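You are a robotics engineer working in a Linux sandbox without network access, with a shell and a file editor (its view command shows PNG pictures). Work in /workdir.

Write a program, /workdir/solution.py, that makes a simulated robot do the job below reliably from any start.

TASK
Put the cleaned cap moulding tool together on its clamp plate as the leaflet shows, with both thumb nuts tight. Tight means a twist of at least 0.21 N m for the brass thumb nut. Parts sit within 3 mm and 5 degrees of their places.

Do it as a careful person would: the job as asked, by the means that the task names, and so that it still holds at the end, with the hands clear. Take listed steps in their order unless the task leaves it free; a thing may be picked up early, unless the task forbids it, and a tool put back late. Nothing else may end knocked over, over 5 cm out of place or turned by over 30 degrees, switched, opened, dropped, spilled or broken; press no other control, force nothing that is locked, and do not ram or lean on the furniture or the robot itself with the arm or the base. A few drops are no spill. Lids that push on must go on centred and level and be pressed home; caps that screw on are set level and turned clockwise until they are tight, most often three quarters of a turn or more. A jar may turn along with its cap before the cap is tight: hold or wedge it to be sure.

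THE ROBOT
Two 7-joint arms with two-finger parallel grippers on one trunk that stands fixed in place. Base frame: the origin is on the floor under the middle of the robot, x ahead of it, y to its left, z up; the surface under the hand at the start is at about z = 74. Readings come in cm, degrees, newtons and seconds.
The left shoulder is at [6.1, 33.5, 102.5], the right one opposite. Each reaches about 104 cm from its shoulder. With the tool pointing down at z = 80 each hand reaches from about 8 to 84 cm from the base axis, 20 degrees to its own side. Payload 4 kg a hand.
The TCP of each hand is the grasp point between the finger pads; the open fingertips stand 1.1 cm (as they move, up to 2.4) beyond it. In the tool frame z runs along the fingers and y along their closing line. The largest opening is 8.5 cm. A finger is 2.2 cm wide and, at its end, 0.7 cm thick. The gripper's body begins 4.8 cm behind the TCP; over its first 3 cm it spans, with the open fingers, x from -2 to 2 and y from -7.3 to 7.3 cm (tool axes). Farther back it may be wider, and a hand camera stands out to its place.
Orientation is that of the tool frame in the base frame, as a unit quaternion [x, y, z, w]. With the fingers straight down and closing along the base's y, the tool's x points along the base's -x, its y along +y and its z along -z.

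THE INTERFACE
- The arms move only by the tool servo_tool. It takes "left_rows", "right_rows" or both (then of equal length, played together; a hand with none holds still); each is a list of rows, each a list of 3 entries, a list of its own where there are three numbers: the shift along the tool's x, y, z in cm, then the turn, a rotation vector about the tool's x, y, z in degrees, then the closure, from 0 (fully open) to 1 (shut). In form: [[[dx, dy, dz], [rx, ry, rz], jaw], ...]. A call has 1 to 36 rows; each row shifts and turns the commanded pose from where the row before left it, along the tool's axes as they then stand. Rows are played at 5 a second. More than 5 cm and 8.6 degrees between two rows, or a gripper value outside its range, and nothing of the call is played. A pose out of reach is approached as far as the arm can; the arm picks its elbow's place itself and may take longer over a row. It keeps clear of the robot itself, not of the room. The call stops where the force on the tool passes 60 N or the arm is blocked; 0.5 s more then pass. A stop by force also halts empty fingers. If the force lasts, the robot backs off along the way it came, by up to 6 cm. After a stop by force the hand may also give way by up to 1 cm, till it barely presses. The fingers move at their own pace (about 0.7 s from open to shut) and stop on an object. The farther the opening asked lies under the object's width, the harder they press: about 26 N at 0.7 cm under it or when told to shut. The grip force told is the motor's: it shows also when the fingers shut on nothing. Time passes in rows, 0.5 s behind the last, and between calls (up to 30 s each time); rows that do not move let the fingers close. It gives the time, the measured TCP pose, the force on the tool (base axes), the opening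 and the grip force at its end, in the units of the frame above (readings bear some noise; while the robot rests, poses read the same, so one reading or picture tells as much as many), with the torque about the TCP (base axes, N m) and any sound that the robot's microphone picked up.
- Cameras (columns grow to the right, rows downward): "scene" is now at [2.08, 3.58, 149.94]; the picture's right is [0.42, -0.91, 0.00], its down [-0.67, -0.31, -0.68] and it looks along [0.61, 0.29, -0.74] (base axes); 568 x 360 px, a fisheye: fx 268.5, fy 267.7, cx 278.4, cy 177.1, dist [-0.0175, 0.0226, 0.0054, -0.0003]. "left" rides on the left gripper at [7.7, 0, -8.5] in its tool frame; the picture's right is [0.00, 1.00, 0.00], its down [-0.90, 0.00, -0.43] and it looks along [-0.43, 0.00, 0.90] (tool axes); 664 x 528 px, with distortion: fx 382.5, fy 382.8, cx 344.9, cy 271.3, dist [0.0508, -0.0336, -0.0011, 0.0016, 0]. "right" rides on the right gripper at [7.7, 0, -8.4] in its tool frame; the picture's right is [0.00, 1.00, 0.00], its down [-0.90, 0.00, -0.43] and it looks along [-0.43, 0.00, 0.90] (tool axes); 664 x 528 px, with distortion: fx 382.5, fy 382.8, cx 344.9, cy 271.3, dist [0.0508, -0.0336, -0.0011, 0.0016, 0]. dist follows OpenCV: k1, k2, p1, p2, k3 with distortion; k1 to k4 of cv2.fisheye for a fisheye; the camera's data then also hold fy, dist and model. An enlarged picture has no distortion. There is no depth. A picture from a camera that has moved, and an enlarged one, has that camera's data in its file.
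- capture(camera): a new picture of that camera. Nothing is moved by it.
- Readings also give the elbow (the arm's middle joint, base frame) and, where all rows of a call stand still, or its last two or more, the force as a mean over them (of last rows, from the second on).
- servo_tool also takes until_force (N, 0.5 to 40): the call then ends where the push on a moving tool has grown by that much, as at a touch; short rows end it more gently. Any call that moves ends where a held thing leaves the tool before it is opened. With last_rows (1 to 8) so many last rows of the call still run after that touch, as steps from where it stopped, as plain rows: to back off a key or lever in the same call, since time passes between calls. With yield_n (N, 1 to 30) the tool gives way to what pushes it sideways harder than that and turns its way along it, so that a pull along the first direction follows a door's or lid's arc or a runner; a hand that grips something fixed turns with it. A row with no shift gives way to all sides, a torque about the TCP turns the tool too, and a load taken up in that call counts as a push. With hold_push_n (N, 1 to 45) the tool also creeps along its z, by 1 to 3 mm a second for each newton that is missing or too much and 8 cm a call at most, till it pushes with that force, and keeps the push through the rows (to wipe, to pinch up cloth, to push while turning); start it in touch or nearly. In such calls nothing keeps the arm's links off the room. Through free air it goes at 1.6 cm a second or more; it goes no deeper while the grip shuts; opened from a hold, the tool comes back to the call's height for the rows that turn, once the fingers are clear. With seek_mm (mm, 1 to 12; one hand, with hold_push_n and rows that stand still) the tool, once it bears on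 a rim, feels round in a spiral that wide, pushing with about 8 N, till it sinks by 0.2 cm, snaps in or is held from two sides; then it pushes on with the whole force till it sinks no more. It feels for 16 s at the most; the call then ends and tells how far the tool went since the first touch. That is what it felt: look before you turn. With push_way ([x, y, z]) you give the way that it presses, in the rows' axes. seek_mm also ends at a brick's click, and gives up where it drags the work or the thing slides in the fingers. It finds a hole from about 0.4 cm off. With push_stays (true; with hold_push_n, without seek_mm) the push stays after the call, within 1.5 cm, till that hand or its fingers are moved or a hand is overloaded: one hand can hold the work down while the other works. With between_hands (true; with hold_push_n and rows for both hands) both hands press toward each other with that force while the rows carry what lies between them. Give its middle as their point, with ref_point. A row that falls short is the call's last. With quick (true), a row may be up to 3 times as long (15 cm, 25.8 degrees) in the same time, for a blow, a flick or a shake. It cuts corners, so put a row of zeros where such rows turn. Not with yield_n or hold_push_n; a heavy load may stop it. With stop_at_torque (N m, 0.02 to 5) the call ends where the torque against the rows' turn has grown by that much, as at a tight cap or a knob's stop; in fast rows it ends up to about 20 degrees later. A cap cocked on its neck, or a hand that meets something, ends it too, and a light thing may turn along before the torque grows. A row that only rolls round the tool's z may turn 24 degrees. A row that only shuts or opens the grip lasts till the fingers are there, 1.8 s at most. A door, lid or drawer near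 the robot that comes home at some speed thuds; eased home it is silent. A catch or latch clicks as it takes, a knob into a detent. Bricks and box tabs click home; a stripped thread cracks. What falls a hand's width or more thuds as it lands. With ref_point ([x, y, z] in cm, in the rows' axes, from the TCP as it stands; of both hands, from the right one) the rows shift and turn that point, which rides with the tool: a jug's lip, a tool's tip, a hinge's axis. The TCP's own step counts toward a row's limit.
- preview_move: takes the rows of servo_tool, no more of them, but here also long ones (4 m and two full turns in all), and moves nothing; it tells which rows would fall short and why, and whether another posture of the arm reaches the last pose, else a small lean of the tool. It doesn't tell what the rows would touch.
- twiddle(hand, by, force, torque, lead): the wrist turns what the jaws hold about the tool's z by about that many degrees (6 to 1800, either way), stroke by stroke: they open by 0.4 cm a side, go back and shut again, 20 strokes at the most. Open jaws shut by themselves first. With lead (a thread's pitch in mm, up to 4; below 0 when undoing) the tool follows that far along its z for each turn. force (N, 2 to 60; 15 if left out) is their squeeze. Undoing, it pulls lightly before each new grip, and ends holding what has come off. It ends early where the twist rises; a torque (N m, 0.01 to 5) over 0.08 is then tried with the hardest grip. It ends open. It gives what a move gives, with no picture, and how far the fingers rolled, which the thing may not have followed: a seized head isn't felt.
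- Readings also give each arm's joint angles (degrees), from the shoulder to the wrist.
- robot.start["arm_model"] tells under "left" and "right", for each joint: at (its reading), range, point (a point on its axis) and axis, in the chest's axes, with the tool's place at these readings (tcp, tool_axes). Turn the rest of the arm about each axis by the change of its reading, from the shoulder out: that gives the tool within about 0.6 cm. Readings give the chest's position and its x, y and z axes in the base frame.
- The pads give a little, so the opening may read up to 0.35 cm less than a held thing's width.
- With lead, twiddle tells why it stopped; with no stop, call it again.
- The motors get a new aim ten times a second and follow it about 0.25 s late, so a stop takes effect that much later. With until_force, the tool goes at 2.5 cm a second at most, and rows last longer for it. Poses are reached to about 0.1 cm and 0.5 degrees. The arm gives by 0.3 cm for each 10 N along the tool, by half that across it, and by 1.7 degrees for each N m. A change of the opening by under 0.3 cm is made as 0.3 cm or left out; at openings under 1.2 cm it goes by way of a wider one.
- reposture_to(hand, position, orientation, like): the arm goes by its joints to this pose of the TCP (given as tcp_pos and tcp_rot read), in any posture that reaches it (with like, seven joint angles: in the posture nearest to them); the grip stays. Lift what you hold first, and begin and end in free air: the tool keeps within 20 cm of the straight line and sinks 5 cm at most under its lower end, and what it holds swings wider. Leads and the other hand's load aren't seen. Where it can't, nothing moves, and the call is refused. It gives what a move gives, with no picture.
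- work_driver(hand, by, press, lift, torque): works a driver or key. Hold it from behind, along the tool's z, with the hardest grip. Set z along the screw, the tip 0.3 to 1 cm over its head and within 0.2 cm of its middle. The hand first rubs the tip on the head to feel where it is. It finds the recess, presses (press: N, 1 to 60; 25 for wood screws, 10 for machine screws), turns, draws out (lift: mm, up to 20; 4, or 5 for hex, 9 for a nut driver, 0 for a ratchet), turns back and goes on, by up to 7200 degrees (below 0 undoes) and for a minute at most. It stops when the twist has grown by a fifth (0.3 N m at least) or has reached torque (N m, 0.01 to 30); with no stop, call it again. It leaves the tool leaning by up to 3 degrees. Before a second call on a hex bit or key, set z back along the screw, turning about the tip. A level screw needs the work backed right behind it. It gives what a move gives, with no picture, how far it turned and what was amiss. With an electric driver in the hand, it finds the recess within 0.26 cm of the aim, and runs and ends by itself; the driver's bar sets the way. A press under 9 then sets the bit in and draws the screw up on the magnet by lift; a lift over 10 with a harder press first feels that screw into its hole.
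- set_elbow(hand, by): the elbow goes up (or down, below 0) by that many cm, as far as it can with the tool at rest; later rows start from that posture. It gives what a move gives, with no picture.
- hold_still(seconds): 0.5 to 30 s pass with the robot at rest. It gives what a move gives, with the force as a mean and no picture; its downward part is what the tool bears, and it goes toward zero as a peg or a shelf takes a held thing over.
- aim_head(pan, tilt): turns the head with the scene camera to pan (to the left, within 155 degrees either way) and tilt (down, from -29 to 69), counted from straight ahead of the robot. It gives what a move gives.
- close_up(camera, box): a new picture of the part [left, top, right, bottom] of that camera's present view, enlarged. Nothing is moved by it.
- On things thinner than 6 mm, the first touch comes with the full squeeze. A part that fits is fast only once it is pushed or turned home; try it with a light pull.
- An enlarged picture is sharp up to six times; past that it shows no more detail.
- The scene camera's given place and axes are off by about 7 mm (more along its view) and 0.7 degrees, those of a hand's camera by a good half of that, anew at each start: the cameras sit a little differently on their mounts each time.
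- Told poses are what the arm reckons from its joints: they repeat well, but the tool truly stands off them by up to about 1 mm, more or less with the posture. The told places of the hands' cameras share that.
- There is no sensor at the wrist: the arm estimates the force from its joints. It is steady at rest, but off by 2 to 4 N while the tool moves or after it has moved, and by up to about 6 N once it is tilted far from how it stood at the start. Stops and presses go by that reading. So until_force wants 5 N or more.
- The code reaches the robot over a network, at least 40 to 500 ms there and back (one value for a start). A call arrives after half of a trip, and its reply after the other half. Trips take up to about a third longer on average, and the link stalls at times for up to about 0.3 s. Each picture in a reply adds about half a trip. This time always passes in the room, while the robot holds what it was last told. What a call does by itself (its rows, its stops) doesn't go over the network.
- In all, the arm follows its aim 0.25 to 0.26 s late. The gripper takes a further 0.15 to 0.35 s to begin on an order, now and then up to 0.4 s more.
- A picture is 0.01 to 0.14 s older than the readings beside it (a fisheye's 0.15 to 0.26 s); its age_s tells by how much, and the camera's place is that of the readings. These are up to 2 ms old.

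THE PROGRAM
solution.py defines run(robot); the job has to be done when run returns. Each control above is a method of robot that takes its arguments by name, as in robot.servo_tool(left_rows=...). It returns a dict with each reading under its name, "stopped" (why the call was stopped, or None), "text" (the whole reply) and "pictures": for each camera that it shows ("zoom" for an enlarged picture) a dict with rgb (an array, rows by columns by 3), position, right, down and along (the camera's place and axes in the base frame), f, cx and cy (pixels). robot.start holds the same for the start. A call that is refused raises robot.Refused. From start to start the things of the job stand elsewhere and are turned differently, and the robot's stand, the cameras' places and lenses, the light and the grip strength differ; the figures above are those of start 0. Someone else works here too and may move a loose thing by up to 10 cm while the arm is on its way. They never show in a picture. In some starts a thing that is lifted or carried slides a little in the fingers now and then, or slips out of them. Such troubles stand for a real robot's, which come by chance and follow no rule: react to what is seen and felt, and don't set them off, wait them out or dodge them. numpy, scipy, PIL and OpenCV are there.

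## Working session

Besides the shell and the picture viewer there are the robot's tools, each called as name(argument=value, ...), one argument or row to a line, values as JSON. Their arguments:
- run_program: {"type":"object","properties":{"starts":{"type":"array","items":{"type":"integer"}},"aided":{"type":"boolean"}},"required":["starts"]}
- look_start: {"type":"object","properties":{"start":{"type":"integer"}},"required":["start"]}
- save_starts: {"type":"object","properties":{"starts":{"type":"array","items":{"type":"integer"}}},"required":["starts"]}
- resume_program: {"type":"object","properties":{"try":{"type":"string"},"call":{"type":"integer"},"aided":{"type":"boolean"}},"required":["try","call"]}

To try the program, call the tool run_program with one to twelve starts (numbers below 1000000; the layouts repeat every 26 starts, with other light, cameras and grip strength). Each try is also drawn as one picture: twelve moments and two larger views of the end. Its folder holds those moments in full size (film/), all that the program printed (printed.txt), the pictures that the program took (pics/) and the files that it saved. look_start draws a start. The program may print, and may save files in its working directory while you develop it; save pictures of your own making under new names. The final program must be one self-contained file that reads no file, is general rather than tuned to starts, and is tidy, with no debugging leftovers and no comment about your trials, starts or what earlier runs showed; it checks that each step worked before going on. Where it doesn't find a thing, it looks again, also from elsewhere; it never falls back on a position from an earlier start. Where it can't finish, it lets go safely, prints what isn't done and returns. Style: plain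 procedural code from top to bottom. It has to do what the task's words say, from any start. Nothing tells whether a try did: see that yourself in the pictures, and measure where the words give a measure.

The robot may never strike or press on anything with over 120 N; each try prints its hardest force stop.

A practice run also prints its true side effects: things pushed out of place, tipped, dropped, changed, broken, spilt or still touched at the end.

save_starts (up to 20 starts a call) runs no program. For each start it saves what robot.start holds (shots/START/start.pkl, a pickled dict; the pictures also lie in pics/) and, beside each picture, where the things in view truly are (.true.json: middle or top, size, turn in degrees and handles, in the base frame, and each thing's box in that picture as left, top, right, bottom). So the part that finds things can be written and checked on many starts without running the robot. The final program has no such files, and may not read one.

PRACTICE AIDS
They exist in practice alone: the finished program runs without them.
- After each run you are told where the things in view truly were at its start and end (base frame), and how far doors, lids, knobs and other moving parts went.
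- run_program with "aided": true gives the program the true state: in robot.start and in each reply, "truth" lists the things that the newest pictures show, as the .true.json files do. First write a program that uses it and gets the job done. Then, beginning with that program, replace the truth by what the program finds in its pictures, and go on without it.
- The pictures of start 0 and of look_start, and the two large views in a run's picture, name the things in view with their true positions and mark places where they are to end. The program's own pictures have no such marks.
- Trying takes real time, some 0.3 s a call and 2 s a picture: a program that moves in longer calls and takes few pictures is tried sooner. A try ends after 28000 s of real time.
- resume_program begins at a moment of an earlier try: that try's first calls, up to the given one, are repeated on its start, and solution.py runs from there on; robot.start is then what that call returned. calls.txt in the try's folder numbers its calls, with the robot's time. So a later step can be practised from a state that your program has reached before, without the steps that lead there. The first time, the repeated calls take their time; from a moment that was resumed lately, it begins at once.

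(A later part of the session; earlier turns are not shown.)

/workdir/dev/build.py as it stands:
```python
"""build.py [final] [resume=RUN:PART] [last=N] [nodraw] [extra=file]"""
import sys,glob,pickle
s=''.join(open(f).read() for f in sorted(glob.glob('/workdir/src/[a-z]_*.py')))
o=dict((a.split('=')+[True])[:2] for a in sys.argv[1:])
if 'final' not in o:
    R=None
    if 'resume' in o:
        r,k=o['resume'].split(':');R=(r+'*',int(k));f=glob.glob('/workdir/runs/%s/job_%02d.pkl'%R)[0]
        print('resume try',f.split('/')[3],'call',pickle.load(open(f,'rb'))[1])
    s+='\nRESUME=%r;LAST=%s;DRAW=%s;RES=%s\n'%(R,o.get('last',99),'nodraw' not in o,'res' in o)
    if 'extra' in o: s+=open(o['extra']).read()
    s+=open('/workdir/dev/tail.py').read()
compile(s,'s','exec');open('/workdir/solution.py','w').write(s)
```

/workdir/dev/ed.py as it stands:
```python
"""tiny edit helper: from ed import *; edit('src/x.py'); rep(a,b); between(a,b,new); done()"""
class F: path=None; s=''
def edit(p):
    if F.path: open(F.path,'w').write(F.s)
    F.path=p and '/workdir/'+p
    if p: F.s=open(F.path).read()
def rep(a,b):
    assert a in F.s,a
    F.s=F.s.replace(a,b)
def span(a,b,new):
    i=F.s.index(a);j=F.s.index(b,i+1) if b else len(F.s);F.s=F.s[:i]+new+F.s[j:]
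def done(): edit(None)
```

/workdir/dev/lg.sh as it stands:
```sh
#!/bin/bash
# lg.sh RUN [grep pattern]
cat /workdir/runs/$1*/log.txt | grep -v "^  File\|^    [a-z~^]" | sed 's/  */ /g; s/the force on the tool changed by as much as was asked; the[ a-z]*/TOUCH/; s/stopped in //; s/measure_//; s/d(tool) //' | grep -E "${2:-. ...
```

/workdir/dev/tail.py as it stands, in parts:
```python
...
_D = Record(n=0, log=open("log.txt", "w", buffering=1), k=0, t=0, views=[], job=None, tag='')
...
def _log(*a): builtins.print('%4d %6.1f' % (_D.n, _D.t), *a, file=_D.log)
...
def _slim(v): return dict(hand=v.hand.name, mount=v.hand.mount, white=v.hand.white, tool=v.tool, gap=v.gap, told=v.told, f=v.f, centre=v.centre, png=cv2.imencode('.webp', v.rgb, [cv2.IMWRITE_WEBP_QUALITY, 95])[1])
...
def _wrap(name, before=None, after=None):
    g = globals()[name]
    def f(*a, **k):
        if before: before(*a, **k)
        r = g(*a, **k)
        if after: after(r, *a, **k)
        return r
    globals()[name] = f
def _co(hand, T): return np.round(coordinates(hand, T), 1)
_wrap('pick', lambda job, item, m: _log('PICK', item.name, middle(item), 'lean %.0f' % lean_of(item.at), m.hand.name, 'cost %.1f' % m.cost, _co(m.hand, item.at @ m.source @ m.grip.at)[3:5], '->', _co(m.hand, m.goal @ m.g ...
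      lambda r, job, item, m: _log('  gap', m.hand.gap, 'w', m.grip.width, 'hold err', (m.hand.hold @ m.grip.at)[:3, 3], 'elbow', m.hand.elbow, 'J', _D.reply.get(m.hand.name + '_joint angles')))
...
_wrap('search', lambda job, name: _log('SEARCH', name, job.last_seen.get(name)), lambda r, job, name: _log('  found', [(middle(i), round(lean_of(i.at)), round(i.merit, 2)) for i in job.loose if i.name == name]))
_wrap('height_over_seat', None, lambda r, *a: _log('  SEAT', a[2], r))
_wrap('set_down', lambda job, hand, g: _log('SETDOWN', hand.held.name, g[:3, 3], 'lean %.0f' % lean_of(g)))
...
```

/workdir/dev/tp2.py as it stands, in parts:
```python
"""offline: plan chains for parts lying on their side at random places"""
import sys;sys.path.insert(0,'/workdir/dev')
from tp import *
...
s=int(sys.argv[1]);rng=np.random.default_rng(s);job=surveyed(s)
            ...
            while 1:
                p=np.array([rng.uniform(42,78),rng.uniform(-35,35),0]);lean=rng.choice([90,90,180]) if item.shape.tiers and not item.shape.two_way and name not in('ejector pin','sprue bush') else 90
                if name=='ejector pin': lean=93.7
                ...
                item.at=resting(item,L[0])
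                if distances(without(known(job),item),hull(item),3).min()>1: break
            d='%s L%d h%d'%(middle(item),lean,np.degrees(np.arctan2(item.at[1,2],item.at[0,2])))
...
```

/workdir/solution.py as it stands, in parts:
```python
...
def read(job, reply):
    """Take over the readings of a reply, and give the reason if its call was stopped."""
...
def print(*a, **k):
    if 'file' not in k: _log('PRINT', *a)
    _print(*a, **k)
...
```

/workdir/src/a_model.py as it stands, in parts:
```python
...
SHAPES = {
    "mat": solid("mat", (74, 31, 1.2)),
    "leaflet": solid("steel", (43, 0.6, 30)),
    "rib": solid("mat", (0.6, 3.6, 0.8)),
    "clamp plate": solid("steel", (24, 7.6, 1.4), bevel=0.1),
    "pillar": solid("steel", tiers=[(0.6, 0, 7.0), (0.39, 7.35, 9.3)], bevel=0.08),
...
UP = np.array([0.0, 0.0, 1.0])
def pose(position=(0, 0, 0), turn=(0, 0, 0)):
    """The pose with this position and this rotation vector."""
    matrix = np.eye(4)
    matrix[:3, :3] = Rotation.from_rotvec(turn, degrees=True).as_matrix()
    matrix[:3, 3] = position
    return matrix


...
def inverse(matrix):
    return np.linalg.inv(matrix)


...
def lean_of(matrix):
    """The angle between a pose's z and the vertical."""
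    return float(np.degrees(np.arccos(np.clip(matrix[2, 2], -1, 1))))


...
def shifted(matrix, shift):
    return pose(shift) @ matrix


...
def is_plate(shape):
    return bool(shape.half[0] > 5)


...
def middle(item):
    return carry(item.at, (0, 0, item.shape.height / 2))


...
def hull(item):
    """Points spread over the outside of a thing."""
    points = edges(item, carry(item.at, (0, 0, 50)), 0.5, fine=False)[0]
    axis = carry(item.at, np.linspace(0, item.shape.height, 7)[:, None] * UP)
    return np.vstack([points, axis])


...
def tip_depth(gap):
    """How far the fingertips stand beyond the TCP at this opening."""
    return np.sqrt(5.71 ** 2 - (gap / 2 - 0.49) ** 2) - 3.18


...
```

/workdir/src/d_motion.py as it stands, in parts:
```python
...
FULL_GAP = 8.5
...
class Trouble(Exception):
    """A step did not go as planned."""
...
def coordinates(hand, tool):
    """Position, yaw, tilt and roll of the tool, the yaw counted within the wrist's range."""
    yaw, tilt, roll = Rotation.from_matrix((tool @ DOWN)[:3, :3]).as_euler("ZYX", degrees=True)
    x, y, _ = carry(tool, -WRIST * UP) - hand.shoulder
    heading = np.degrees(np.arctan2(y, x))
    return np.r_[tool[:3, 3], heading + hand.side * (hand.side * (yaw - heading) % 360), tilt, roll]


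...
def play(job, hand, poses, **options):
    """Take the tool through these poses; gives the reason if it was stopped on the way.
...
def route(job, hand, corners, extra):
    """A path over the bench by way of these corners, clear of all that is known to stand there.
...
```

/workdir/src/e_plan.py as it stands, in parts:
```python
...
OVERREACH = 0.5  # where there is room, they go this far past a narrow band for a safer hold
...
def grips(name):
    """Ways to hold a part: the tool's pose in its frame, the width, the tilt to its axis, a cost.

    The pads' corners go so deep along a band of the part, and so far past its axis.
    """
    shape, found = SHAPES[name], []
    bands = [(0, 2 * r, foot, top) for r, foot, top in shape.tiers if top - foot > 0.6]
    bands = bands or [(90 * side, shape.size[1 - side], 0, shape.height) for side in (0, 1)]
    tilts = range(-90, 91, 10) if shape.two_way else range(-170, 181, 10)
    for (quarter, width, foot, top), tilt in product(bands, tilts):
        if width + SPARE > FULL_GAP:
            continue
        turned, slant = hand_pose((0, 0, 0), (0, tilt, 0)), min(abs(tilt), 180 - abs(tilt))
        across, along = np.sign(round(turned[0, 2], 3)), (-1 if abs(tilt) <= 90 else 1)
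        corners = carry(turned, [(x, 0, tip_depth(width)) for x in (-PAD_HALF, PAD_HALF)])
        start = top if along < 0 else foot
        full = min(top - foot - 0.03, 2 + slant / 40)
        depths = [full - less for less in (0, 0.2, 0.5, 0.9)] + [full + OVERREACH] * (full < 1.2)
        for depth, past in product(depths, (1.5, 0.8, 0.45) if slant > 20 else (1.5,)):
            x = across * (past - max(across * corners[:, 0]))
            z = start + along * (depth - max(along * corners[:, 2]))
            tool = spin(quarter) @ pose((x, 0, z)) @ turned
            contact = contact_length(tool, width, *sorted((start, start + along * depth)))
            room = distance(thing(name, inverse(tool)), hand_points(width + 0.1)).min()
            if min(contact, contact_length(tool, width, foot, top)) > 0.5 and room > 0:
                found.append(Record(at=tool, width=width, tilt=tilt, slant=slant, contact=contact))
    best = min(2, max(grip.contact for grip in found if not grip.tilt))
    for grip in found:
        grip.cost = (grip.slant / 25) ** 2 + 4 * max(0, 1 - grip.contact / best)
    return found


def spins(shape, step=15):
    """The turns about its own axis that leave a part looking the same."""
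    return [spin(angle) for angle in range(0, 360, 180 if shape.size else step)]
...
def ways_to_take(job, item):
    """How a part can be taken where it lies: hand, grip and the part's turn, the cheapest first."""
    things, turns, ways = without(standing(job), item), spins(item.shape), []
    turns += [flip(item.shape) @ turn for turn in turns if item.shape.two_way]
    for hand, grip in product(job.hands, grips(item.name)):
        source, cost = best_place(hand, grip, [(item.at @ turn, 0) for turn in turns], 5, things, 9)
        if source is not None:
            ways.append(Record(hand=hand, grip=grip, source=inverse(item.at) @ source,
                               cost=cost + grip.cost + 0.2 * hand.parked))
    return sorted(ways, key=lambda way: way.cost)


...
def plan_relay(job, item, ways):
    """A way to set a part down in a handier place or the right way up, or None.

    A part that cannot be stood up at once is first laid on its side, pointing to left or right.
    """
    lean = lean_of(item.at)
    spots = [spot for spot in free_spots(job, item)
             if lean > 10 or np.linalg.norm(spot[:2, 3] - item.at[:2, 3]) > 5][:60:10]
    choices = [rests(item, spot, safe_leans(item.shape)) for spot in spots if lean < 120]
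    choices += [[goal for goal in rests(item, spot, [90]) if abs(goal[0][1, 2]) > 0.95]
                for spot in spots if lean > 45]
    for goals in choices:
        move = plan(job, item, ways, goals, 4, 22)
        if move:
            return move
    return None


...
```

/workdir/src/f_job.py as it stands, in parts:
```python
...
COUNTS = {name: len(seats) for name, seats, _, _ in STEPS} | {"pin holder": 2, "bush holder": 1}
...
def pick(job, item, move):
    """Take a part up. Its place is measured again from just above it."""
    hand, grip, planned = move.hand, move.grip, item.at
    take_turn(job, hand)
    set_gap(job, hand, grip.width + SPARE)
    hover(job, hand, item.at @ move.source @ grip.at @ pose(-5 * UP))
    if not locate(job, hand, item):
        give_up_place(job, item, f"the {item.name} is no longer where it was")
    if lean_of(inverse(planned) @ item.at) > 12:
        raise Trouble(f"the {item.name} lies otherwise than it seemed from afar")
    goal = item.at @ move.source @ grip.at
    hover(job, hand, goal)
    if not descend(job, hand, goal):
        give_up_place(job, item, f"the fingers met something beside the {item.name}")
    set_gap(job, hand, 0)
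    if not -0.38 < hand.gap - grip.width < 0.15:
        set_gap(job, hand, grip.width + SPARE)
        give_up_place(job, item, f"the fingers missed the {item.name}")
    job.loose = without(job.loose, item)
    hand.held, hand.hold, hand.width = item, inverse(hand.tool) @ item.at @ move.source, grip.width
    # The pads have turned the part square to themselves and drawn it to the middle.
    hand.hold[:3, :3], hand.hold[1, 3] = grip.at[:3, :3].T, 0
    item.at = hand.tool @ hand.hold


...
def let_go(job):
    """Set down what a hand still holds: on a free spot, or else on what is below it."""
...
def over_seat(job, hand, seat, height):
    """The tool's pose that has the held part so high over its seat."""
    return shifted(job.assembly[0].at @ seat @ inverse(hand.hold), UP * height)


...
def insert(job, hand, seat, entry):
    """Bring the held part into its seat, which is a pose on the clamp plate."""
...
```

```bash
cd /workdir; export OMP_NUM_THREADS=1; (timeout 560 python dev/tp2.py 2 4 2 > /tmp/o1 2>&1 &  timeout 560 python dev/tp2.py 4 4 2 > /tmp/o2 2>&1; wait); cat /tmp/o1 /tmp/o2 | cut -c1-200
```

```text
riser block -9 [0, 0, 1, 1] 7s
    [43.5 14.  75.3] L90 h102  NO PLAN
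riser block 9 [0, 9, 1, 0] 7s
    [ 67.5 -10.8  75.6] L93 h177  NO PLAN
ejector pin -3.6 [0, 9, 1, 1] 6s
ejector pin 3.6 [1, 1, 1, 0] 7s
return spring -6 [0, 1, 0, 0] 9s
return spring 6 [0, 0, 1, 0] 6s
core insert -3.6 [1, 1, 1, 1] 8s
    [75.2 -6.5 76.1] L180 h-173  NO PLAN
core insert 3.6 [9, 1, 1, 1] 7s
    [57.7 12.1 76.4] L90 h99  NO PLAN
stripper ring -3.6 [9, 1, 0, 0] 4s
stripper ring 3.6 [0, 0, 0, 1] 3s
    [69.5 -9.3 75.8] L80 h51  NO PLAN
sprue bush 0 [0, 0, 9, 1] 5s
cavity insert -3.6 [1, 1, 0, 0] 7s
cavity insert 3.6 [0, 0, 1, 1] 7s
locating ring 0 [0, 0, 1, 1] 5s
thumb nut -9 [2, 1, 2, 1] 9s
    [56.9 -3.1 76.5] L90 h74  NO PLAN
thumb nut 9 [9, 1, 1, 1] 5s
riser block -9 [1, 0, 0, 0] 5s
    [ 48.6 -15.1  75.4] L90 h105  NO PLAN
riser block 9 [9, 1, 1, 1] 8s
ejector pin -3.6 [1, 1, 1, 1] 8s
ejector pin 3.6 [0, 1, 0, 1] 6s
return spring -6 [1, 1, 1, 0] 9s
return spring 6 [0, 0, 0, 0] 4s
    [76.4 -4.2 76.2] L180 h-16  NO PLAN
    [47.1  0.6 75. ] L180 h128  NO PLAN
core insert -3.6 [1, 9, 1, 9] 5s
    [48.2 29.3 75. ] L180 h1  NO PLAN
    [76.4  7.6 76.3] L106 h59  NO PLAN
core insert 3.6 [1, 9, 9, 1] 5s
stripper ring -3.6 [0, 0, 0, 0] 2s
stripper ring 3.6 [0, 0, 0, 0] 1s
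sprue bush 0 [1, 1, 0, 0] 6s
cavity insert -3.6 [1, 1, 0, 0] 6s
cavity insert 3.6 [1, 1, 1, 1] 9s
locating ring 0 [0, 0, 0, 0] 3s
thumb nut -9 [2, 2, 1, 1] 8s
thumb nut 9 [1, 1, 1, 1] 5s
```

```bash
cd /workdir; cat > /tmp/e.py <<'E'
import sys,re;sys.path.insert(0,'/workdir/dev')
from ed import *
edit('src/e_plan.py')
rep('''        depths = [full - less for less in (0, 0.2, 0.5, 0.9)] + [full + OVERREACH] * (full < 1.2)
''','''        depths = [full - less for less in (0, 0.2, 0.5, 0.9)]
        depths += [full + OVERREACH * times for times in range(1, 2 + slant // 25) if full < 1.2]
''')
rep('''    The pads' corners go so deep along a band of the part, and so far past its axis.
''','''    The pads' corners go so deep along a band of the part, and so far past its axis.
    As a last resort, a turned part that lies on its side is taken by its end faces.
''')
rep('''grip.contact / best)
    return found
''','''grip.contact / best)
    for past in (1.2, 0.8, 0.45) if shape.tiers else ():
        tool = pose(UP * shape.height / 2, (90, 0, 0)) @ pose(UP * (past - tip_depth(shape.height)))
        found.append(Record(at=tool, width=shape.height, tilt=90, contact=past, cost=14 - past))
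    return found
''')
rep('5, things, 9)','5, things, 14)')
rep('goals, 4, 22)','goals, 4, 45)')
edit('src/f_job.py')
rep("hand.hold[:3, :3], hand.hold[1, 3] = grip.at[:3, :3].T, 0","hand.hold[:3, :3], hand.hold[1, 3] = grip.at[:3, :3].T, inverse(grip.at)[1, 3]")
edit('dev/tp2.py')
rep("p=np.array([rng.uniform(42,78),rng.uniform(-35,35),0])","p=np.array([rng.uniform(42,78),rng.uniform(-35,35),0]) if len(sys.argv)<5 else job.assembly[0].at[:3,3]*(1,1,0)+(rng.uniform(-9,9),rng.uniform(-16,16),0)")
rep("hull(item),3).min()>1:","hull(item),3).min()>.2:")
done()
E
python /tmp/e.py; export OMP_NUM_THREADS=1; (timeout 560 python dev/tp2.py 2 6 2 near > /tmp/o1 2>&1 &  timeout 560 python dev/tp2.py 4 6 2 near > /tmp/o2 2>&1; wait); cat /tmp/o1 /tmp/o2 | cut -c1-200
```

```text
riser block -9 [1, 1, 2, 1, 1, 1] 19s
riser block 9 [1, 2, 0, 2, 1, 0] 22s
ejector pin -3.6 [1, 1, 1, 1, 1, 1] 24s
ejector pin 3.6 [1, 1, 0, 1, 0, 0] 14s
return spring -6 [0, 1, 1, 1, 1, 0] 19s
return spring 6 [0, 0, 0, 1, 0, 0] 18s
    [71.   1.4 76.2] L106 h-107  NO PLAN
core insert -3.6 [1, 1, 9, 1, 1, 1] 23s
    [ 66.6 -10.8  76.2] L106 h-179  NO PLAN
core insert 3.6 [1, 1, 1, 1, 1, 9] 23s
    [69.8  4.  76.4] L90 h-51  NO PLAN
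    [71.9  0.7 76.4] L90 h71  NO PLAN
stripper ring -3.6 [9, 1, 0, 9, 0, 0] 16s
stripper ring 3.6 [0, 1, 0, 1, 0, 0] 23s
sprue bush 0 [0, 1, 1, 0, 1, 1] 30s
    [71.4  1.4 76. ] L180 h81  NO PLAN
    [57.6  5.1 76.6] L73 h79  NO PLAN
cavity insert -3.6 [9, 1, 0, 1, 0, 9] 41s
    [70.9 10.1 76. ] L180 h-154  NO PLAN
    [57.1  4.3 76.6] L73 h-85  NO PLAN
    [71.1  3.3 76. ] L180 h-28  NO PLAN
cavity insert 3.6 [9, 9, 9, 1, 1, 1] 66s
    [57.8 -0.5 76.6] L90 h91  NO PLAN
locating ring 0 [0, 1, 9, 1, 1, 0] 50s
    [71.8  1.5 75.8] L180 h66  NO PLAN
    [71.7 10.2 75.8] L180 h-140  NO PLAN
thumb nut -9 [2, 9, 2, 2, 9, 2] 65s
    [58.  -3.5 76.5] L90 h-86  NO PLAN
thumb nut 9 [1, 1, 1, 2, 9, 2] 64s
    [76.7  4.2 76.6] L90 h-64  NO PLAN
    [76.6  3.1 77.9] L90 h-120  NO PLAN
riser block -9 [1, 9, 2, 2, 0, 9] 13s
riser block 9 [1, 1, 1, 1, 0, 1] 11s
    [76.6 10.6 75.8] L93 h-144  NO PLAN
    [ 69.1 -11.1  75.8] L93 h-173  NO PLAN
    [75.8 14.4 75.8] L93 h-92  NO PLAN
ejector pin -3.6 [9, 1, 1, 9, 1, 9] 18s
    [74.6 -5.  75.8] L93 h93  NO PLAN
    [76.7 13.2 75.8] L93 h-135  NO PLAN
    [75.7  1.5 75.8] L93 h-127  NO PLAN
    [ 66.7 -12.9  75.8] L93 h165  NO PLAN
ejector pin 3.6 [1, 9, 9, 9, 1, 9] 13s
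return spring -6 [1, 1, 0, 0, 0, 1] 16s
    [ 69.  -11.5  75.9] L90 h3  NO PLAN
    [74.4 -5.9 75.9] L90 h-4  NO PLAN
return spring 6 [9, 1, 0, 0, 9, 1] 12s
core insert -3.6 [1, 1, 1, 1, 1, 1] 23s
    [77.9  7.3 76.3] L106 h102  NO PLAN
    [75.6 15.1 76.2] L180 h-162  NO PLAN
core insert 3.6 [9, 1, 1, 9, 1, 1] 17s
stripper ring -3.6 [0, 1, 1, 0, 1, 1] 19s
    [75.4  9.2 76.5] L90 h66  NO PLAN
stripper ring 3.6 [1, 0, 1, 9, 1, 1] 19s
    [77.5 -5.7 75.9] L80 h-147  NO PLAN
sprue bush 0 [1, 0, 0, 0, 9, 0] 15s
    [76.  -4.3 76.8] L90 h-145  NO PLAN
cavity insert -3.6 [9, 0, 1, 0, 1, 1] 29s
    [77.6  7.7 76.2] L180 h127  NO PLAN
cavity insert 3.6 [1, 1, 1, 9, 1, 0] 32s
    [76.5 -2.8 76.7] L90 h-86  NO PLAN
locating ring 0 [1, 0, 0, 9, 0, 1] 26s
    [75.5 -7.7 75.9] L180 h-86  NO PLAN
thumb nut -9 [1, 2, 9, 2, 2, 1] 42s
    [75.6 -1.6 75.9] L180 h15  NO PLAN
thumb nut 9 [2, 1, 2, 1, 2, 9] 53s
```

```bash
cd /workdir; python -m pyflakes --version 2>/dev/null; python dev/build.py final && python - <<'E'
import ast,builtins,re
src=open('/workdir/solution.py').read();t=ast.parse(src);g={};exec(compile(src,'s','exec'),g)
import symtable
def walk(s):
    for x in s.get_symbols():
        if x.is_global() and x.is_referenced() and x.get_name() not in g and not hasattr(builtins,x.get_name()): print('undefined',x.get_name(),s.get_name())
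    for c in s.get_children(): walk(c)
walk(symtable.symtable(src,'s','exec'))
print([n for n in g if not n.startswith('__') and len(re.findall(r'\b%s\b'%n,src))<2], len(src.splitlines()))
E
```

```text
undefined x top
undefined y top
undefined number top
undefined tint top
undefined name top
undefined seats top
['run'] 1768
```

```bash
cd /workdir; cat > dev/drop.py <<'E'

# dev stress test: let parts fall once each, to exercise the recovery
_rng = None; _dropped = set(); _line_up0 = line_up; _fit0 = fit_part
def line_up(job, hand, seat, clear):
    global _rng
    if _rng is None: _rng = np.random.default_rng(int(abs(job.assembly[0].at[:3, 3].sum()) * 1000))
    item = hand.held
    if _D.k not in _dropped:
        _dropped.add(_D.k)
        if _rng.random() < (0.3 if item.shape.size else 0.85):
            mode = _rng.choice(['route', 'route', 'over'])
            goal = over_seat(job, hand, seat, clear + 1.5)
            if is_plate(item.shape):
                aside = job.assembly[0].at[:3, 1] * 9; goal = shifted(goal, -aside * np.sign(aside[0]))
            path = route(job, hand, [coordinates(hand, hand.aim), coordinates(hand, goal)], 0)
            n = len(path) if mode == 'over' else int(_rng.integers(2, len(path)))
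            play(job, hand, path[:n])
            _log('DROP', item.name, mode, n, len(path), middle(item))
            job.last_seen[item.name], hand.held = middle(item), None
            hand.jaw = 1 - (hand.width + 0.5) / FULL_GAP
            play(job, hand, (path[n:n + 3] + [path[-1]] * 3)[:3] if n < len(path) - 3 else [hand.aim] * 2)
            raise Trouble('dropped on purpose')
    return _line_up0(job, hand, seat, clear)
def fit_part(job, name, seat, entry):
    try: _fit0(job, name, seat, entry)
    except Trouble as t:
        _log('FAILED', name, t)
        if SHAPES[name].size: raise
        let_go(job); job.loose = [i for i in job.loose if i.name != name or lean_of(i.at) < 10]
        COUNTS[name] -= 1
E
python - <<'E'
import sys;sys.path.insert(0,'/workdir/dev')
from ed import *
edit('dev/tail.py')
rep("'cost %.1f' % m.cost,","'cost %.1f k%.1f t%d' % (m.cost, m.grip.contact, m.grip.tilt),")
rep("_wrap('height_over_seat'","""_wrap('inspect', None, lambda r, job, name, p: _log('  INSPECT', p[:3, 3], r and (middle(r), round(lean_of(r.at)), round(r.score, 2), round(r.merit, 2))))
_wrap('lowest_hold', None, lambda r, job, hand, seat, c: r[2, 3] > seat[2, 3] and _log('  stand-off', round(r[2, 3] - seat[2, 3], 2)))
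_sweep = sweep
def sweep(*a, **k):
    V = _sweep(*a, **k); _pk.dump([_slim(v) for v in V], open('sweep_%03d.pkl' % _D.n, 'wb')); return V
_search = search
def search(job, name):
    robot, job.robot = job.robot, None
    _pk.dump((job, name), open('search_%03d.pkl' % _D.n, 'wb')); job.robot = robot
    return _search(job, name)
_wrap('height_over_seat'""")
done()
E
python dev/build.py last=18 extra=dev/drop.py
```

```text
(no output)
```

run_program(
  starts=[26,28,30,31],
)

```text
start 26: the program ran to its end; ended at 2012 s after 698 calls; force stops 0; side effects: none; picture: runs/015_start26/film.png
truly, at the start (base frame, cm): ejector plate middle [53.7, 28.5, 76.5], turned -90.0 degrees; retainer plate middle [52.2, 3.0, 76.4], turned -90.0 degrees; core plate middle [63.2, 28.5, 76.8], turned -90.0 degrees; cavity plate middle [73.0, 28.5, 77.0], turned -90.0 degrees; riser block middle [52.2, 15.8, 77.2], turned -90.0 degrees; ejector pin middle [74.0, -19.9, 78.4], turned -90.0 degrees; core insert middle [69.3, -12.4, 76.2], turned -27.0 degrees; stripper ring middle [65.2, -26.2, 75.6], turned -91.0 degrees; cavity insert middle [55.7, -18.2, 76.2], turned 0.0 degrees; riser block middle [52.2, -9.8, 77.2], turned -90.0 degrees; ejector pin middle [74.0, -30.7, 78.4], turned -90.0 degrees; return spring middle [71.2, -25.8, 76.3], turned 160.0 degrees; core insert middle [69.8, -22.1, 76.2], turned 2.0 degrees; stripper ring middle [77.6, -24.0, 75.6], turned 26.0 degrees; cavity insert middle [82.4, -33.7, 75.0], turned -33.0 degrees; sprue bush middle [74.9, 9.4, 76.8], turned -13.0 degrees
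truly, at the end (base frame, cm): ejector plate middle [53.7, 28.5, 76.5], turned -90.0 degrees; retainer plate middle [52.2, 3.0, 76.4], turned -90.0 degrees; core plate middle [63.2, 28.5, 76.8], turned -90.0 degrees; cavity plate middle [73.0, 28.5, 77.0], turned -90.0 degrees; riser block middle [38.7, 0.6, 76.0], turned 87.0 degrees; stripper ring middle [65.2, -26.2, 75.6], turned -91.0 degrees; cavity insert middle [55.7, -18.2, 76.2], turned 0.0 degrees; riser block middle [60.2, -6.2, 78.6], turned -91.0 degrees; locating ring middle [60.4, -25.3, 75.7], turned -90.0 degrees; brass thumb nut middle [50.2, -16.6, 75.9], turned -114.0 degrees; brass thumb nut middle [44.6, -31.3, 74.8], turned 135.0 degrees; blue t-shirt middle [59.3, -47.1, 78.6], its own corners (two of the hem, then the upper outer ends) [[63.6, -37.3, 74.2], [61.7, -40.5, 74.1], [55.3, -37.4, 77.1], [56.7, -37.5, 74.4]], the middle of its top edge [57.2, -53.0, 81.9], 12% lying open; clamp plate middle [60.5, 2.9, 80.6], turned -92.0 degrees; green kit board middle [62.2, 3.0, 75.2], turned -90.0 degrees
Trying again: the riser block did not go home.
Trying again: the riser block did not go home.
Trying again: the riser block did not go home.
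Trying again: the riser block did not go home.
Trying again: the riser block did not go home.
Trying again: the riser block did not go home.
Trying again: the riser block did not go home.
Trying again: the riser block did not go home.
Trying again: the riser block did not go home.
Trying again: dropped on purpose.
Trying again: the riser block is no longer where it was.
Trying again: the riser block did not go home.
Trying again: the riser block did not go home.
Trying again: the riser block slipped out of the fingers.
Trying again: the riser block did not go home.
Trying again: the riser block slipped out of the fingers.
Trying again: the riser block did not go home.
Stopped: the riser block could not be fitted. Not fitted: riser block, ejector plate, ejector pin, ejector pin, retainer plate, return spring, return spring, core plate, core insert, core insert, stripper ring, stripper ring, cavity plate, sprue bush, cavity insert, cavity insert, locating ring, thumb nut, thumb nut.

start 28: the program ran to its end; ended at 1304 s after 408 calls; force stops 0; side effects: none; picture: runs/015_start28/film.png
truly, at the start (base frame, cm): ejector plate middle [53.7, 28.5, 76.5], turned -90.0 degrees; retainer plate middle [52.2, 3.0, 76.4], turned -90.0 degrees; core plate middle [63.2, 28.5, 76.8], turned -90.0 degrees; cavity plate middle [73.0, 28.5, 77.0], turned -90.0 degrees; riser block middle [55.7, 15.9, 77.2], turned -5.0 degrees; ejector pin middle [74.0, -19.9, 78.4], turned -90.0 degrees; return spring middle [74.4, -10.5, 76.3], turned 167.0 degrees; core insert middle [60.5, -11.7, 76.2], turned 6.0 degrees; stripper ring middle [70.1, -25.2, 75.6], turned 126.0 degrees; cavity insert middle [60.4, -19.9, 76.2], turned -90.0 degrees; riser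 block middle [54.9, -14.0, 77.2], turned 27.0 degrees; ejector pin middle [74.0, -30.7, 78.4], turned -90.0 degrees; return spring middle [74.0, -25.3, 76.3], turned -90.0 degrees; core insert middle [67.2, -19.9, 76.2], turned -90.0 degrees; stripper ring middle [43.2, -37.8, 74.4], turned 13.0 degrees; cavity insert middle [83.1, -23.5, 75.0], turned -166.0 degrees
truly, at the end (base frame, cm): ejector plate middle [53.7, 28.5, 76.5], turned -90.0 degrees; retainer plate middle [52.2, 3.0, 76.4], turned -90.0 degrees; core plate middle [63.2, 28.5, 76.8], turned -90.0 degrees; cavity plate middle [73.0, 28.5, 77.0], turned -90.0 degrees; riser block middle [55.7, 15.9, 77.2], turned -5.0 degrees; core insert middle [60.5, -11.7, 76.2], turned 6.0 degrees; cavity insert middle [60.4, -19.9, 76.2], turned -90.0 degrees; riser block middle [38.5, 0.5, 76.0], turned 82.0 degrees; core insert middle [67.2, -19.9, 76.2], turned -90.0 degrees; stripper ring middle [43.2, -37.8, 74.4], turned 13.0 degrees; cavity insert middle [83.1, -23.5, 75.0], turned -166.0 degrees; locating ring middle [60.4, -25.3, 75.7], turned -90.0 degrees; brass thumb nut middle [50.6, -22.7, 75.9], turned 42.0 degrees; brass thumb nut middle [73.2, -39.1, 74.8], turned -142.0 degrees; blue t-shirt middle [59.3, -47.1, 78.6], its own corners (two of the hem, then the upper outer ends) [[63.6, -37.3, 74.2], [61.7, -40.5, 74.1], [55.3, -37.4, 77.1], [56.7, -37.5, 74.4]], the middle of its top edge [57.2, -53.0, 81.9], 12% lying open; folded blue t-shirt middle [63.1, -74.9, 76.9], turned -89.0 degrees
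Trying again: the riser block did not go home.
Trying again: the riser block did not go home.
Trying again: the riser block did not go home.
Trying again: the riser block did not go home.
Trying again: the riser block did not go home.
Trying again: the riser block did not go home.
Trying again: the riser block did not go home.
Trying again: the riser block did not go home.
Trying again: the riser block did not go home.
Trying again: the riser block did not go home.
Stopped: the riser block could not be fitted. Not fitted: riser block, riser block, ejector plate, ejector pin, ejector pin, retainer plate, return spring, return spring, core plate, core insert, core insert, stripper ring, stripper ring, cavity plate, sprue bush, cavity insert, cavity insert, locating ring, thumb nut, thumb nut.

start 30: the program ran to its end; ended at 1218 s after 414 calls; force stops 0; side effects: none; picture: runs/015_start30/film.png
truly, at the start (base frame, cm): ejector plate middle [58.7, 28.5, 76.5], turned -90.0 degrees; retainer plate middle [57.2, 3.0, 76.4], turned -90.0 degrees; core plate middle [68.2, 28.5, 76.8], turned -90.0 degrees; cavity plate middle [78.0, 28.5, 77.0], turned -90.0 degrees; riser block middle [59.0, 13.6, 77.2], turned 75.0 degrees; ejector pin middle [79.0, -19.9, 78.4], turned -90.0 degrees; return spring middle [76.7, 14.6, 76.3], turned -148.0 degrees; core insert middle [63.1, -17.6, 76.2], turned 130.0 degrees; stripper ring middle [57.8, -25.3, 75.6], turned 138.0 degrees; cavity insert middle [66.0, -25.7, 76.2], turned 3.0 degrees; riser block middle [57.2, -9.8, 77.2], turned -90.0 degrees; ejector pin middle [79.0, -30.7, 78.4], turned -90.0 degrees; return spring middle [76.6, -23.6, 76.3], turned -31.0 degrees; core insert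 middle [72.2, -23.5, 76.2], turned -143.0 degrees; stripper ring middle [83.1, -37.6, 74.4], turned -122.0 degrees; cavity insert middle [49.8, -32.4, 75.0], turned 93.0 degrees
truly, at the end (base frame, cm): ejector plate middle [58.8, 28.5, 76.5], turned -90.0 degrees; retainer plate middle [57.2, 3.0, 76.4], turned -90.0 degrees; core plate middle [68.3, 28.5, 76.8], turned -90.0 degrees; cavity plate middle [78.1, 28.5, 77.0], turned -90.0 degrees; riser block middle [44.8, -0.4, 76.0], turned 101.0 degrees; return spring middle [76.7, 14.6, 76.3], turned -148.0 degrees; core insert middle [63.1, -17.6, 76.2], turned 130.0 degrees; cavity insert middle [66.0, -25.7, 76.2], turned 3.0 degrees; riser block middle [68.5, -5.1, 78.6], turned -78.0 degrees; cavity insert middle [49.8, -32.4, 75.0], turned 93.0 degrees; sprue bush middle [79.4, 1.8, 76.8], turned 166.0 degrees; locating ring middle [55.4, -15.2, 75.7], turned -161.0 degrees; brass thumb nut middle [58.6, -19.9, 75.9], turned -90.0 degrees; brass thumb nut middle [73.9, -31.7, 75.9], turned -90.0 degrees; blue t-shirt middle [64.3, -47.1, 78.6], its own corners (two of the hem, then the upper outer ends) [[68.6, -37.3, 74.2], [66.7, -40.5, 74.1], [60.3, -37.4, 77.1], [61.7, -37.5, 74.4]], the middle of its top edge [62.2, -53.0, 81.9], 12% lying open; folded blue t-shirt middle [68.1, -74.9, 76.9], turned -89.0 degrees
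Trying again: dropped on purpose.
Trying again: dropped on purpose.
Trying again: the riser block did not go home.
Trying again: the riser block did not go home.
Trying again: the riser block did not go home.
Trying again: the riser block did not go home.
Trying again: the riser block did not go home.
Trying again: the riser block did not go home.
Trying again: the riser block did not go home.
Trying again: the riser block did not go home.
Trying again: the riser block did not go home.
Stopped: the riser block could not be fitted. Not fitted: riser block, ejector plate, ejector pin, ejector pin, retainer plate, return spring, return spring, core plate, core insert, core insert, stripper ring, stripper ring, cavity plate, sprue bush, cavity insert, cavity insert, locating ring, thumb nut, thumb nut.

start 31: the program ran to its end; ended at 1147 s after 372 calls; force stops 0; side effects: none; picture: runs/015_start31/film.png
truly, at the start (base frame, cm): ejector plate middle [53.7, 18.5, 76.5], turned -90.0 degrees; retainer plate middle [52.2, -7.0, 76.4], turned -90.0 degrees; core plate middle [63.2, 18.5, 76.8], turned -90.0 degrees; cavity plate middle [73.0, 18.5, 77.0], turned -90.0 degrees; riser block middle [52.2, 5.8, 77.2], turned -90.0 degrees; ejector pin middle [74.0, -29.9, 78.4], turned -90.0 degrees; return spring middle [74.2, -16.0, 76.3], turned -80.0 degrees; core insert middle [73.6, -6.1, 76.2], turned 129.0 degrees; stripper ring middle [65.6, -32.0, 75.6], turned 134.0 degrees; cavity insert middle [60.4, -29.9, 76.2], turned -90.0 degrees; riser block middle [55.8, -19.0, 77.2], turned -111.0 degrees; ejector pin middle [74.0, -40.7, 78.4], turned -90.0 degrees; return spring middle [71.1, -35.8, 76.3], turned -95.0 degrees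; core insert middle [50.6, -29.6, 76.2], turned 175.0 degrees; stripper ring middle [43.7, -42.3, 74.4], turned -10.0 degrees; cavity insert middle [73.7, -49.9, 75.0], turned 161.0 degrees
truly, at the end (base frame, cm): ejector plate middle [53.7, 18.6, 76.5], turned -90.0 degrees; retainer plate middle [52.2, -6.9, 76.4], turned -90.0 degrees; core plate middle [63.2, 18.6, 76.8], turned -90.0 degrees; cavity plate middle [73.0, 18.6, 77.0], turned -90.0 degrees; riser block middle [52.2, 5.9, 77.2], turned -90.0 degrees; stripper ring middle [65.6, -31.9, 75.6], turned 134.0 degrees; cavity insert middle [60.4, -29.8, 76.2], turned -90.0 degrees; riser block middle [38.8, 0.8, 76.0], turned -97.0 degrees; return spring middle [71.1, -35.7, 76.3], turned -95.0 degrees; core insert middle [50.6, -29.5, 76.2], turned 175.0 degrees; stripper ring middle [43.7, -42.3, 74.4], turned -10.0 degrees; cavity insert middle [73.7, -49.9, 75.0], turned 161.0 degrees; sprue bush middle [63.5, -22.7, 76.8], turned -115.0 degrees; locating ring middle [60.4, -35.2, 75.7], turned -90.0 degrees; brass thumb nut middle [52.8, -34.2, 75.9], turned 168.0 degrees; brass thumb nut middle [51.7, -43.6, 75.9], turned 0.0 degrees
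Trying again: dropped on purpose.
Trying again: the riser block did not go home.
Trying again: the riser block did not go home.
Trying again: the riser block did not go home.
Trying again: the riser block did not go home.
Trying again: the riser block did not go home.
Trying again: the riser block did not go home.
Trying again: the riser block did not go home.
Trying again: the riser block did not go home.
Stopped: the riser block could not be fitted. Not fitted: riser block, riser block, ejector plate, ejector pin, ejector pin, retainer plate, return spring, return spring, core plate, core insert, core insert, stripper ring, stripper ring, cavity plate, sprue bush, cavity insert, cavity insert, locating ring, thumb nut, thumb nut.
```

```bash
cd /workdir; ls runs | tail -8; bash dev/lg.sh 015_start28 | head -60
```

```text
014_start1
014_start2
014_start3
014_start4
015_start26
015_start28
015_start30
015_start31
 36 48.6 survey repl(52,3)0.96 capl(73,29)0.88 ejpl(54,29)0.87 copl(63,29)0.87 ribl(56,16)0.97 ribl(55,-14)0.92 lori(60,-25)0.96 cain(83,-23)0.93 cain(60,-20)0.91 thnu(51,-23)0.94 thnu(73,-39)0.87 stri(70,-25)0.98 stri(43,-38)0.86 resp(74,-25)0.89 resp(74,-10)
 36 48.6 == part 1 riser block -9.0 cpu 19
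 36 48.6 PICK riser block [ 54.94 -14.01 77.11] lean 0 right cost 0.9 k2.0 t0 [-153.6 0. ] -> [ 64.3 -6. 81. -90. -0. -0. ]
 40 75.9 fit locate riser block q0.91 [-0. -0.01 0.01] r [-0.02 0.08 -0.52] px/cm 64
 43 82.3 gap 5.6 w 5.6 hold err [0.01 0. 0.04] elbow [ 34.4 -23.69 132.09] J [19.2, 45.3, -3.2, 89.3, 3.4, 45.4, 3.2]
 45 85.4 fit held riser block q0.84 [ 0.02 -0.02 -0. ] r [ 0.01 0.61 -0.02] px/cm 50
 45 85.4 fit held riser block q0.84 [ 0.02 -0.02 0. ] r [ 0.01 0.66 -0.03] px/cm 50
 45 85.4 hold moved [ 0.04 -0.02 -0. ] [ 0.01 0.61 -0.02]
 45 85.4 fit assembly clamp plate q0.79 [-0.1 -0.02 0.02] r [-0. 0. -0.01] px/cm 28
 45 85.4 fit assembly clamp plate q0.79 [ 0.01 -0.02 0.02] r [-0. 0. -0.] px/cm 28
 49 100.5 servo_tool {'until_force': 8} STOP row 14 (right hand): TOUCH| F [0.3, 0.3, -0.2] M [-0.01, 0.2, 0.25] z [64.23, -6.16, 81.1] gap 5.6 | 
 50 102.6 servo_tool {'until_force': 10} STOP row 7 (right hand): TOUCH| F [-0.4, 0.0, 0.1] M [-0.03, 0.01, 0.32] z [64.22, -6.18, 81.1] gap 5.6 | 
 51 102.6 fit held riser block q0.78 [ 0.02 0.04 -0.02] r [ 0.08 0.07 -0.03] px/cm 64
 51 102.6 fit held riser block q0.78 [ 0.02 0.04 -0.03] r [ 0.07 0.05 -0.03] px/cm 64
 51 102.6 hold moved [ 0.02 0.03 -0.02] [ 0.08 0.07 -0.03]
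 52 120.8 servo_tool {'hold_push_n': 10, 'seek_mm': 3} STOP | F [1.1, -0.4, 7.3] M [0.15, 0.21, 0.14] z [63.75, -6.27, 81.11] gap 5.6 | the right tool went since the first touch: [-0.5, -0.1, 0.0]
 54 124.7 fit held riser block q0.83 [ 0. -0. 0.01] r [-0.05 -0.53 -0.04] px/cm 50
 54 124.7 fit held riser block q0.83 [ 0. -0. 0.01] r [-0.05 -0.56 -0.04] px/cm 50
 54 124.7 hold moved [-0.02 0. 0.01] [-0.05 -0.53 -0.04]
 54 124.7 fit assembly clamp plate q0.07 [-0.04 0.02 -0. ] r [0. 0. 0.28] px/cm 29
 54 124.7 fit assembly clamp plate q0.75 [-0.01 0.1 0.02] r [0.01 0. 0.87] px/cm 29
 58 139.9 servo_tool {'until_force': 8} STOP row 15 (right hand): TOUCH| F [0.7, -0.3, 1.1] M [-0.24, 0.11, 0.1] z [63.83, -6.24, 81.11] gap 5.6 | 
 59 141.9 servo_tool {'until_force': 10} STOP row 6 (right hand): TOUCH| F [0.1, 0.1, 2.3] M [-0.25, 0.07, 0.1] z [63.82, -6.24, 81.11] gap 5.6 | 
 60 141.9 fit held riser block q0.76 [-0.01 -0.02 0.01] r [-0.01 0.07 0.02] px/cm 65
 60 141.9 fit held riser block q0.76 [ 0.05 -0.02 -0.03] r [-0. 0.13 0.02] px/cm 64
 60 141.9 hold moved [-0. -0.02 0.01] [-0.01 0.07 0.02]
 61 160.1 servo_tool {'hold_push_n': 10, 'seek_mm': 3} STOP | F [2.0, 2.6, 7.6] M [-0.89, 0.21, 0.25] z [63.5, -6.38, 81.08] gap 5.6 | the right tool went since the first touch: [-0.34, -0.12, 0.0]
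 63 164.0 fit held riser block q0.83 [-0.01 -0. 0.01] r [0.01 0.52 0.06] px/cm 51
 63 164.0 fit held riser block q0.83 [ 0.05 -0. -0.04] r [0.01 0.6 0.05] px/cm 50
 63 164.0 hold moved [ 0.01 -0. 0.01] [0.01 0.52 0.06]
 63 164.0 fit assembly clamp plate q0.09 [-0.03 -0.04 -0.01] r [ 0. -0. -0.16] px/cm 29
 63 164.0 fit assembly clamp plate q0.78 [-0.01 0.11 0.01] r [-0. 0.01 0.76] px/cm 29
 67 179.4 servo_tool {'until_force': 8} STOP row 14 (right hand): TOUCH| F [0.1, 1.7, 0.1] M [-0.13, 0.26, 0.26] z [63.55, -6.35, 81.1] gap 5.6 | 
 68 181.4 servo_tool {'until_force': 10} STOP row 6 (right hand): TOUCH| F [0.3, 2.4, 0.3] M [-0.24, 0.1, 0.36] z [63.55, -6.35, 81.1] gap 5.6 | 
 69 181.4 fit held riser block q0.78 [ 0.02 0.03 -0.01] r [-0.01 0.23 0.01] px/cm 64
 69 181.4 fit held riser block q0.78 [ 0.02 0.03 -0.02] r [-0.01 0.23 0.01] px/cm 64
 69 181.4 hold moved [ 0.03 0.03 -0.01] [-0.01 0.23 0.01]
 70 199.6 servo_tool {'hold_push_n': 10, 'seek_mm': 3} STOP | F [3.0, 1.0, 6.5] M [-0.73, 0.44, 0.07] z [63.32, -6.36, 81.1] gap 5.6 | the right tool went since the first touch: [-0.26, -0.03, -0.01]
 70 199.6 PRINT Trying again: the riser block did not go home.
 70 199.6 SETDOWN riser block [39.8 0.73 73.86] lean 0
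 72 207.8 release riser block in frame [-2.65 23.94 -1.07] F [1.2 0.8 1.3] gap 5.6
 74 211.0 PICK riser block [39.8 0.77 75.86] lean 0 right cost 0.6 k2.0 t0 [-91.6 -0. ] -> [ 63.5 -6.3 80.9 -91.6 -0. -0. ]
 77 215.0 fit locate riser block q0.91 [-0.03 0. -0.01] r [-0.02 0.1 0.07] px/cm 67
 80 221.3 gap 5.6 w 5.6 hold err [-0.06 0. -0.02] elbow [ 30.11 -16.99 132.99] J [34.6, 43.7, -15.7, 99.2, 16.9, 39.2, 28.9]
 82 224.7 fit held riser block q0.83 [-0.01 -0.01 -0.01] r [-0.03 0.43 0.02] px/cm 50
 82 224.7 fit held riser block q0.84 [-0.01 -0.01 0.04] r [-0.01 0.52 -0.03] px/cm 50
 82 224.7 hold moved [ 0.01 -0.01 -0.01] [-0.03 0.43 0.02]
 82 224.7 fit assembly clamp plate q0.10 [-0.01 0.03 -0. ] r [0. 0. 0.2] px/cm 28
 82 224.7 fit assembly clamp plate q0.77 [-0.01 0.06 0.01] r [ 0. -0. 0.61] px/cm 28
 86 239.8 servo_tool {'until_force': 8} STOP row 14 (right hand): TOUCH| F [-0.7, -0.2, 0.1] M [0.18, -0.02, 0.18] z [63.3, -6.23, 81.07] gap 5.6 | 
 87 241.8 servo_tool {'until_force': 10} STOP row 7 (right hand): TOUCH| F [-0.4, 0.4, 0.7] M [0.02, -0.12, 0.18] z [63.3, -6.23, 81.07] gap 5.6 | 
 88 241.8 fit held riser block q0.78 [-0.02 0.04 -0.02] r [ 0.07 -0.03 0. ] px/cm 64
 88 241.8 fit held riser block q0.79 [ 0.04 0.04 -0.02] r [ 0.08 -0.04 -0.01] px/cm 64
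 88 241.8 hold moved [-0.02 0.04 -0.02] [ 0.07 -0.03 0. ]
 89 249.4 servo_tool {'hold_push_n': 10, 'seek_mm': 3} STOP row 3 (right hand): it sank and bears again, or is held from two sides; the com | F [0.2, 0.2, -0.2] M [0.16, 0.15, 0.1] z [63.25, -6.27, 81.07] gap 5.6 | the right tool went since the first touch: [-
 91 253.4 fit held riser block q0.84 [ 0.03 -0.04 0. ] r [-0.05 0.15 -0.01] px/cm 49
 91 253.4 fit held riser block q0.84 [-0.03 -0.04 0.06] r [-0.05 0.16 -0.01] px/cm 50
 91 253.4 hold moved [ 0.03 -0.03 0. ] [-0.05 0.15 -0.01]
 91 253.4 fit assembly clamp plate q0.78 [-0.03 0.03 0.01] r [ 0. -0. 0.08] px/cm 28
 91 253.4 fit assembly clamp plate q0.78 [-0.03 -0.01 0.01] r [ 0. -0. 0.09] px/cm 28
```

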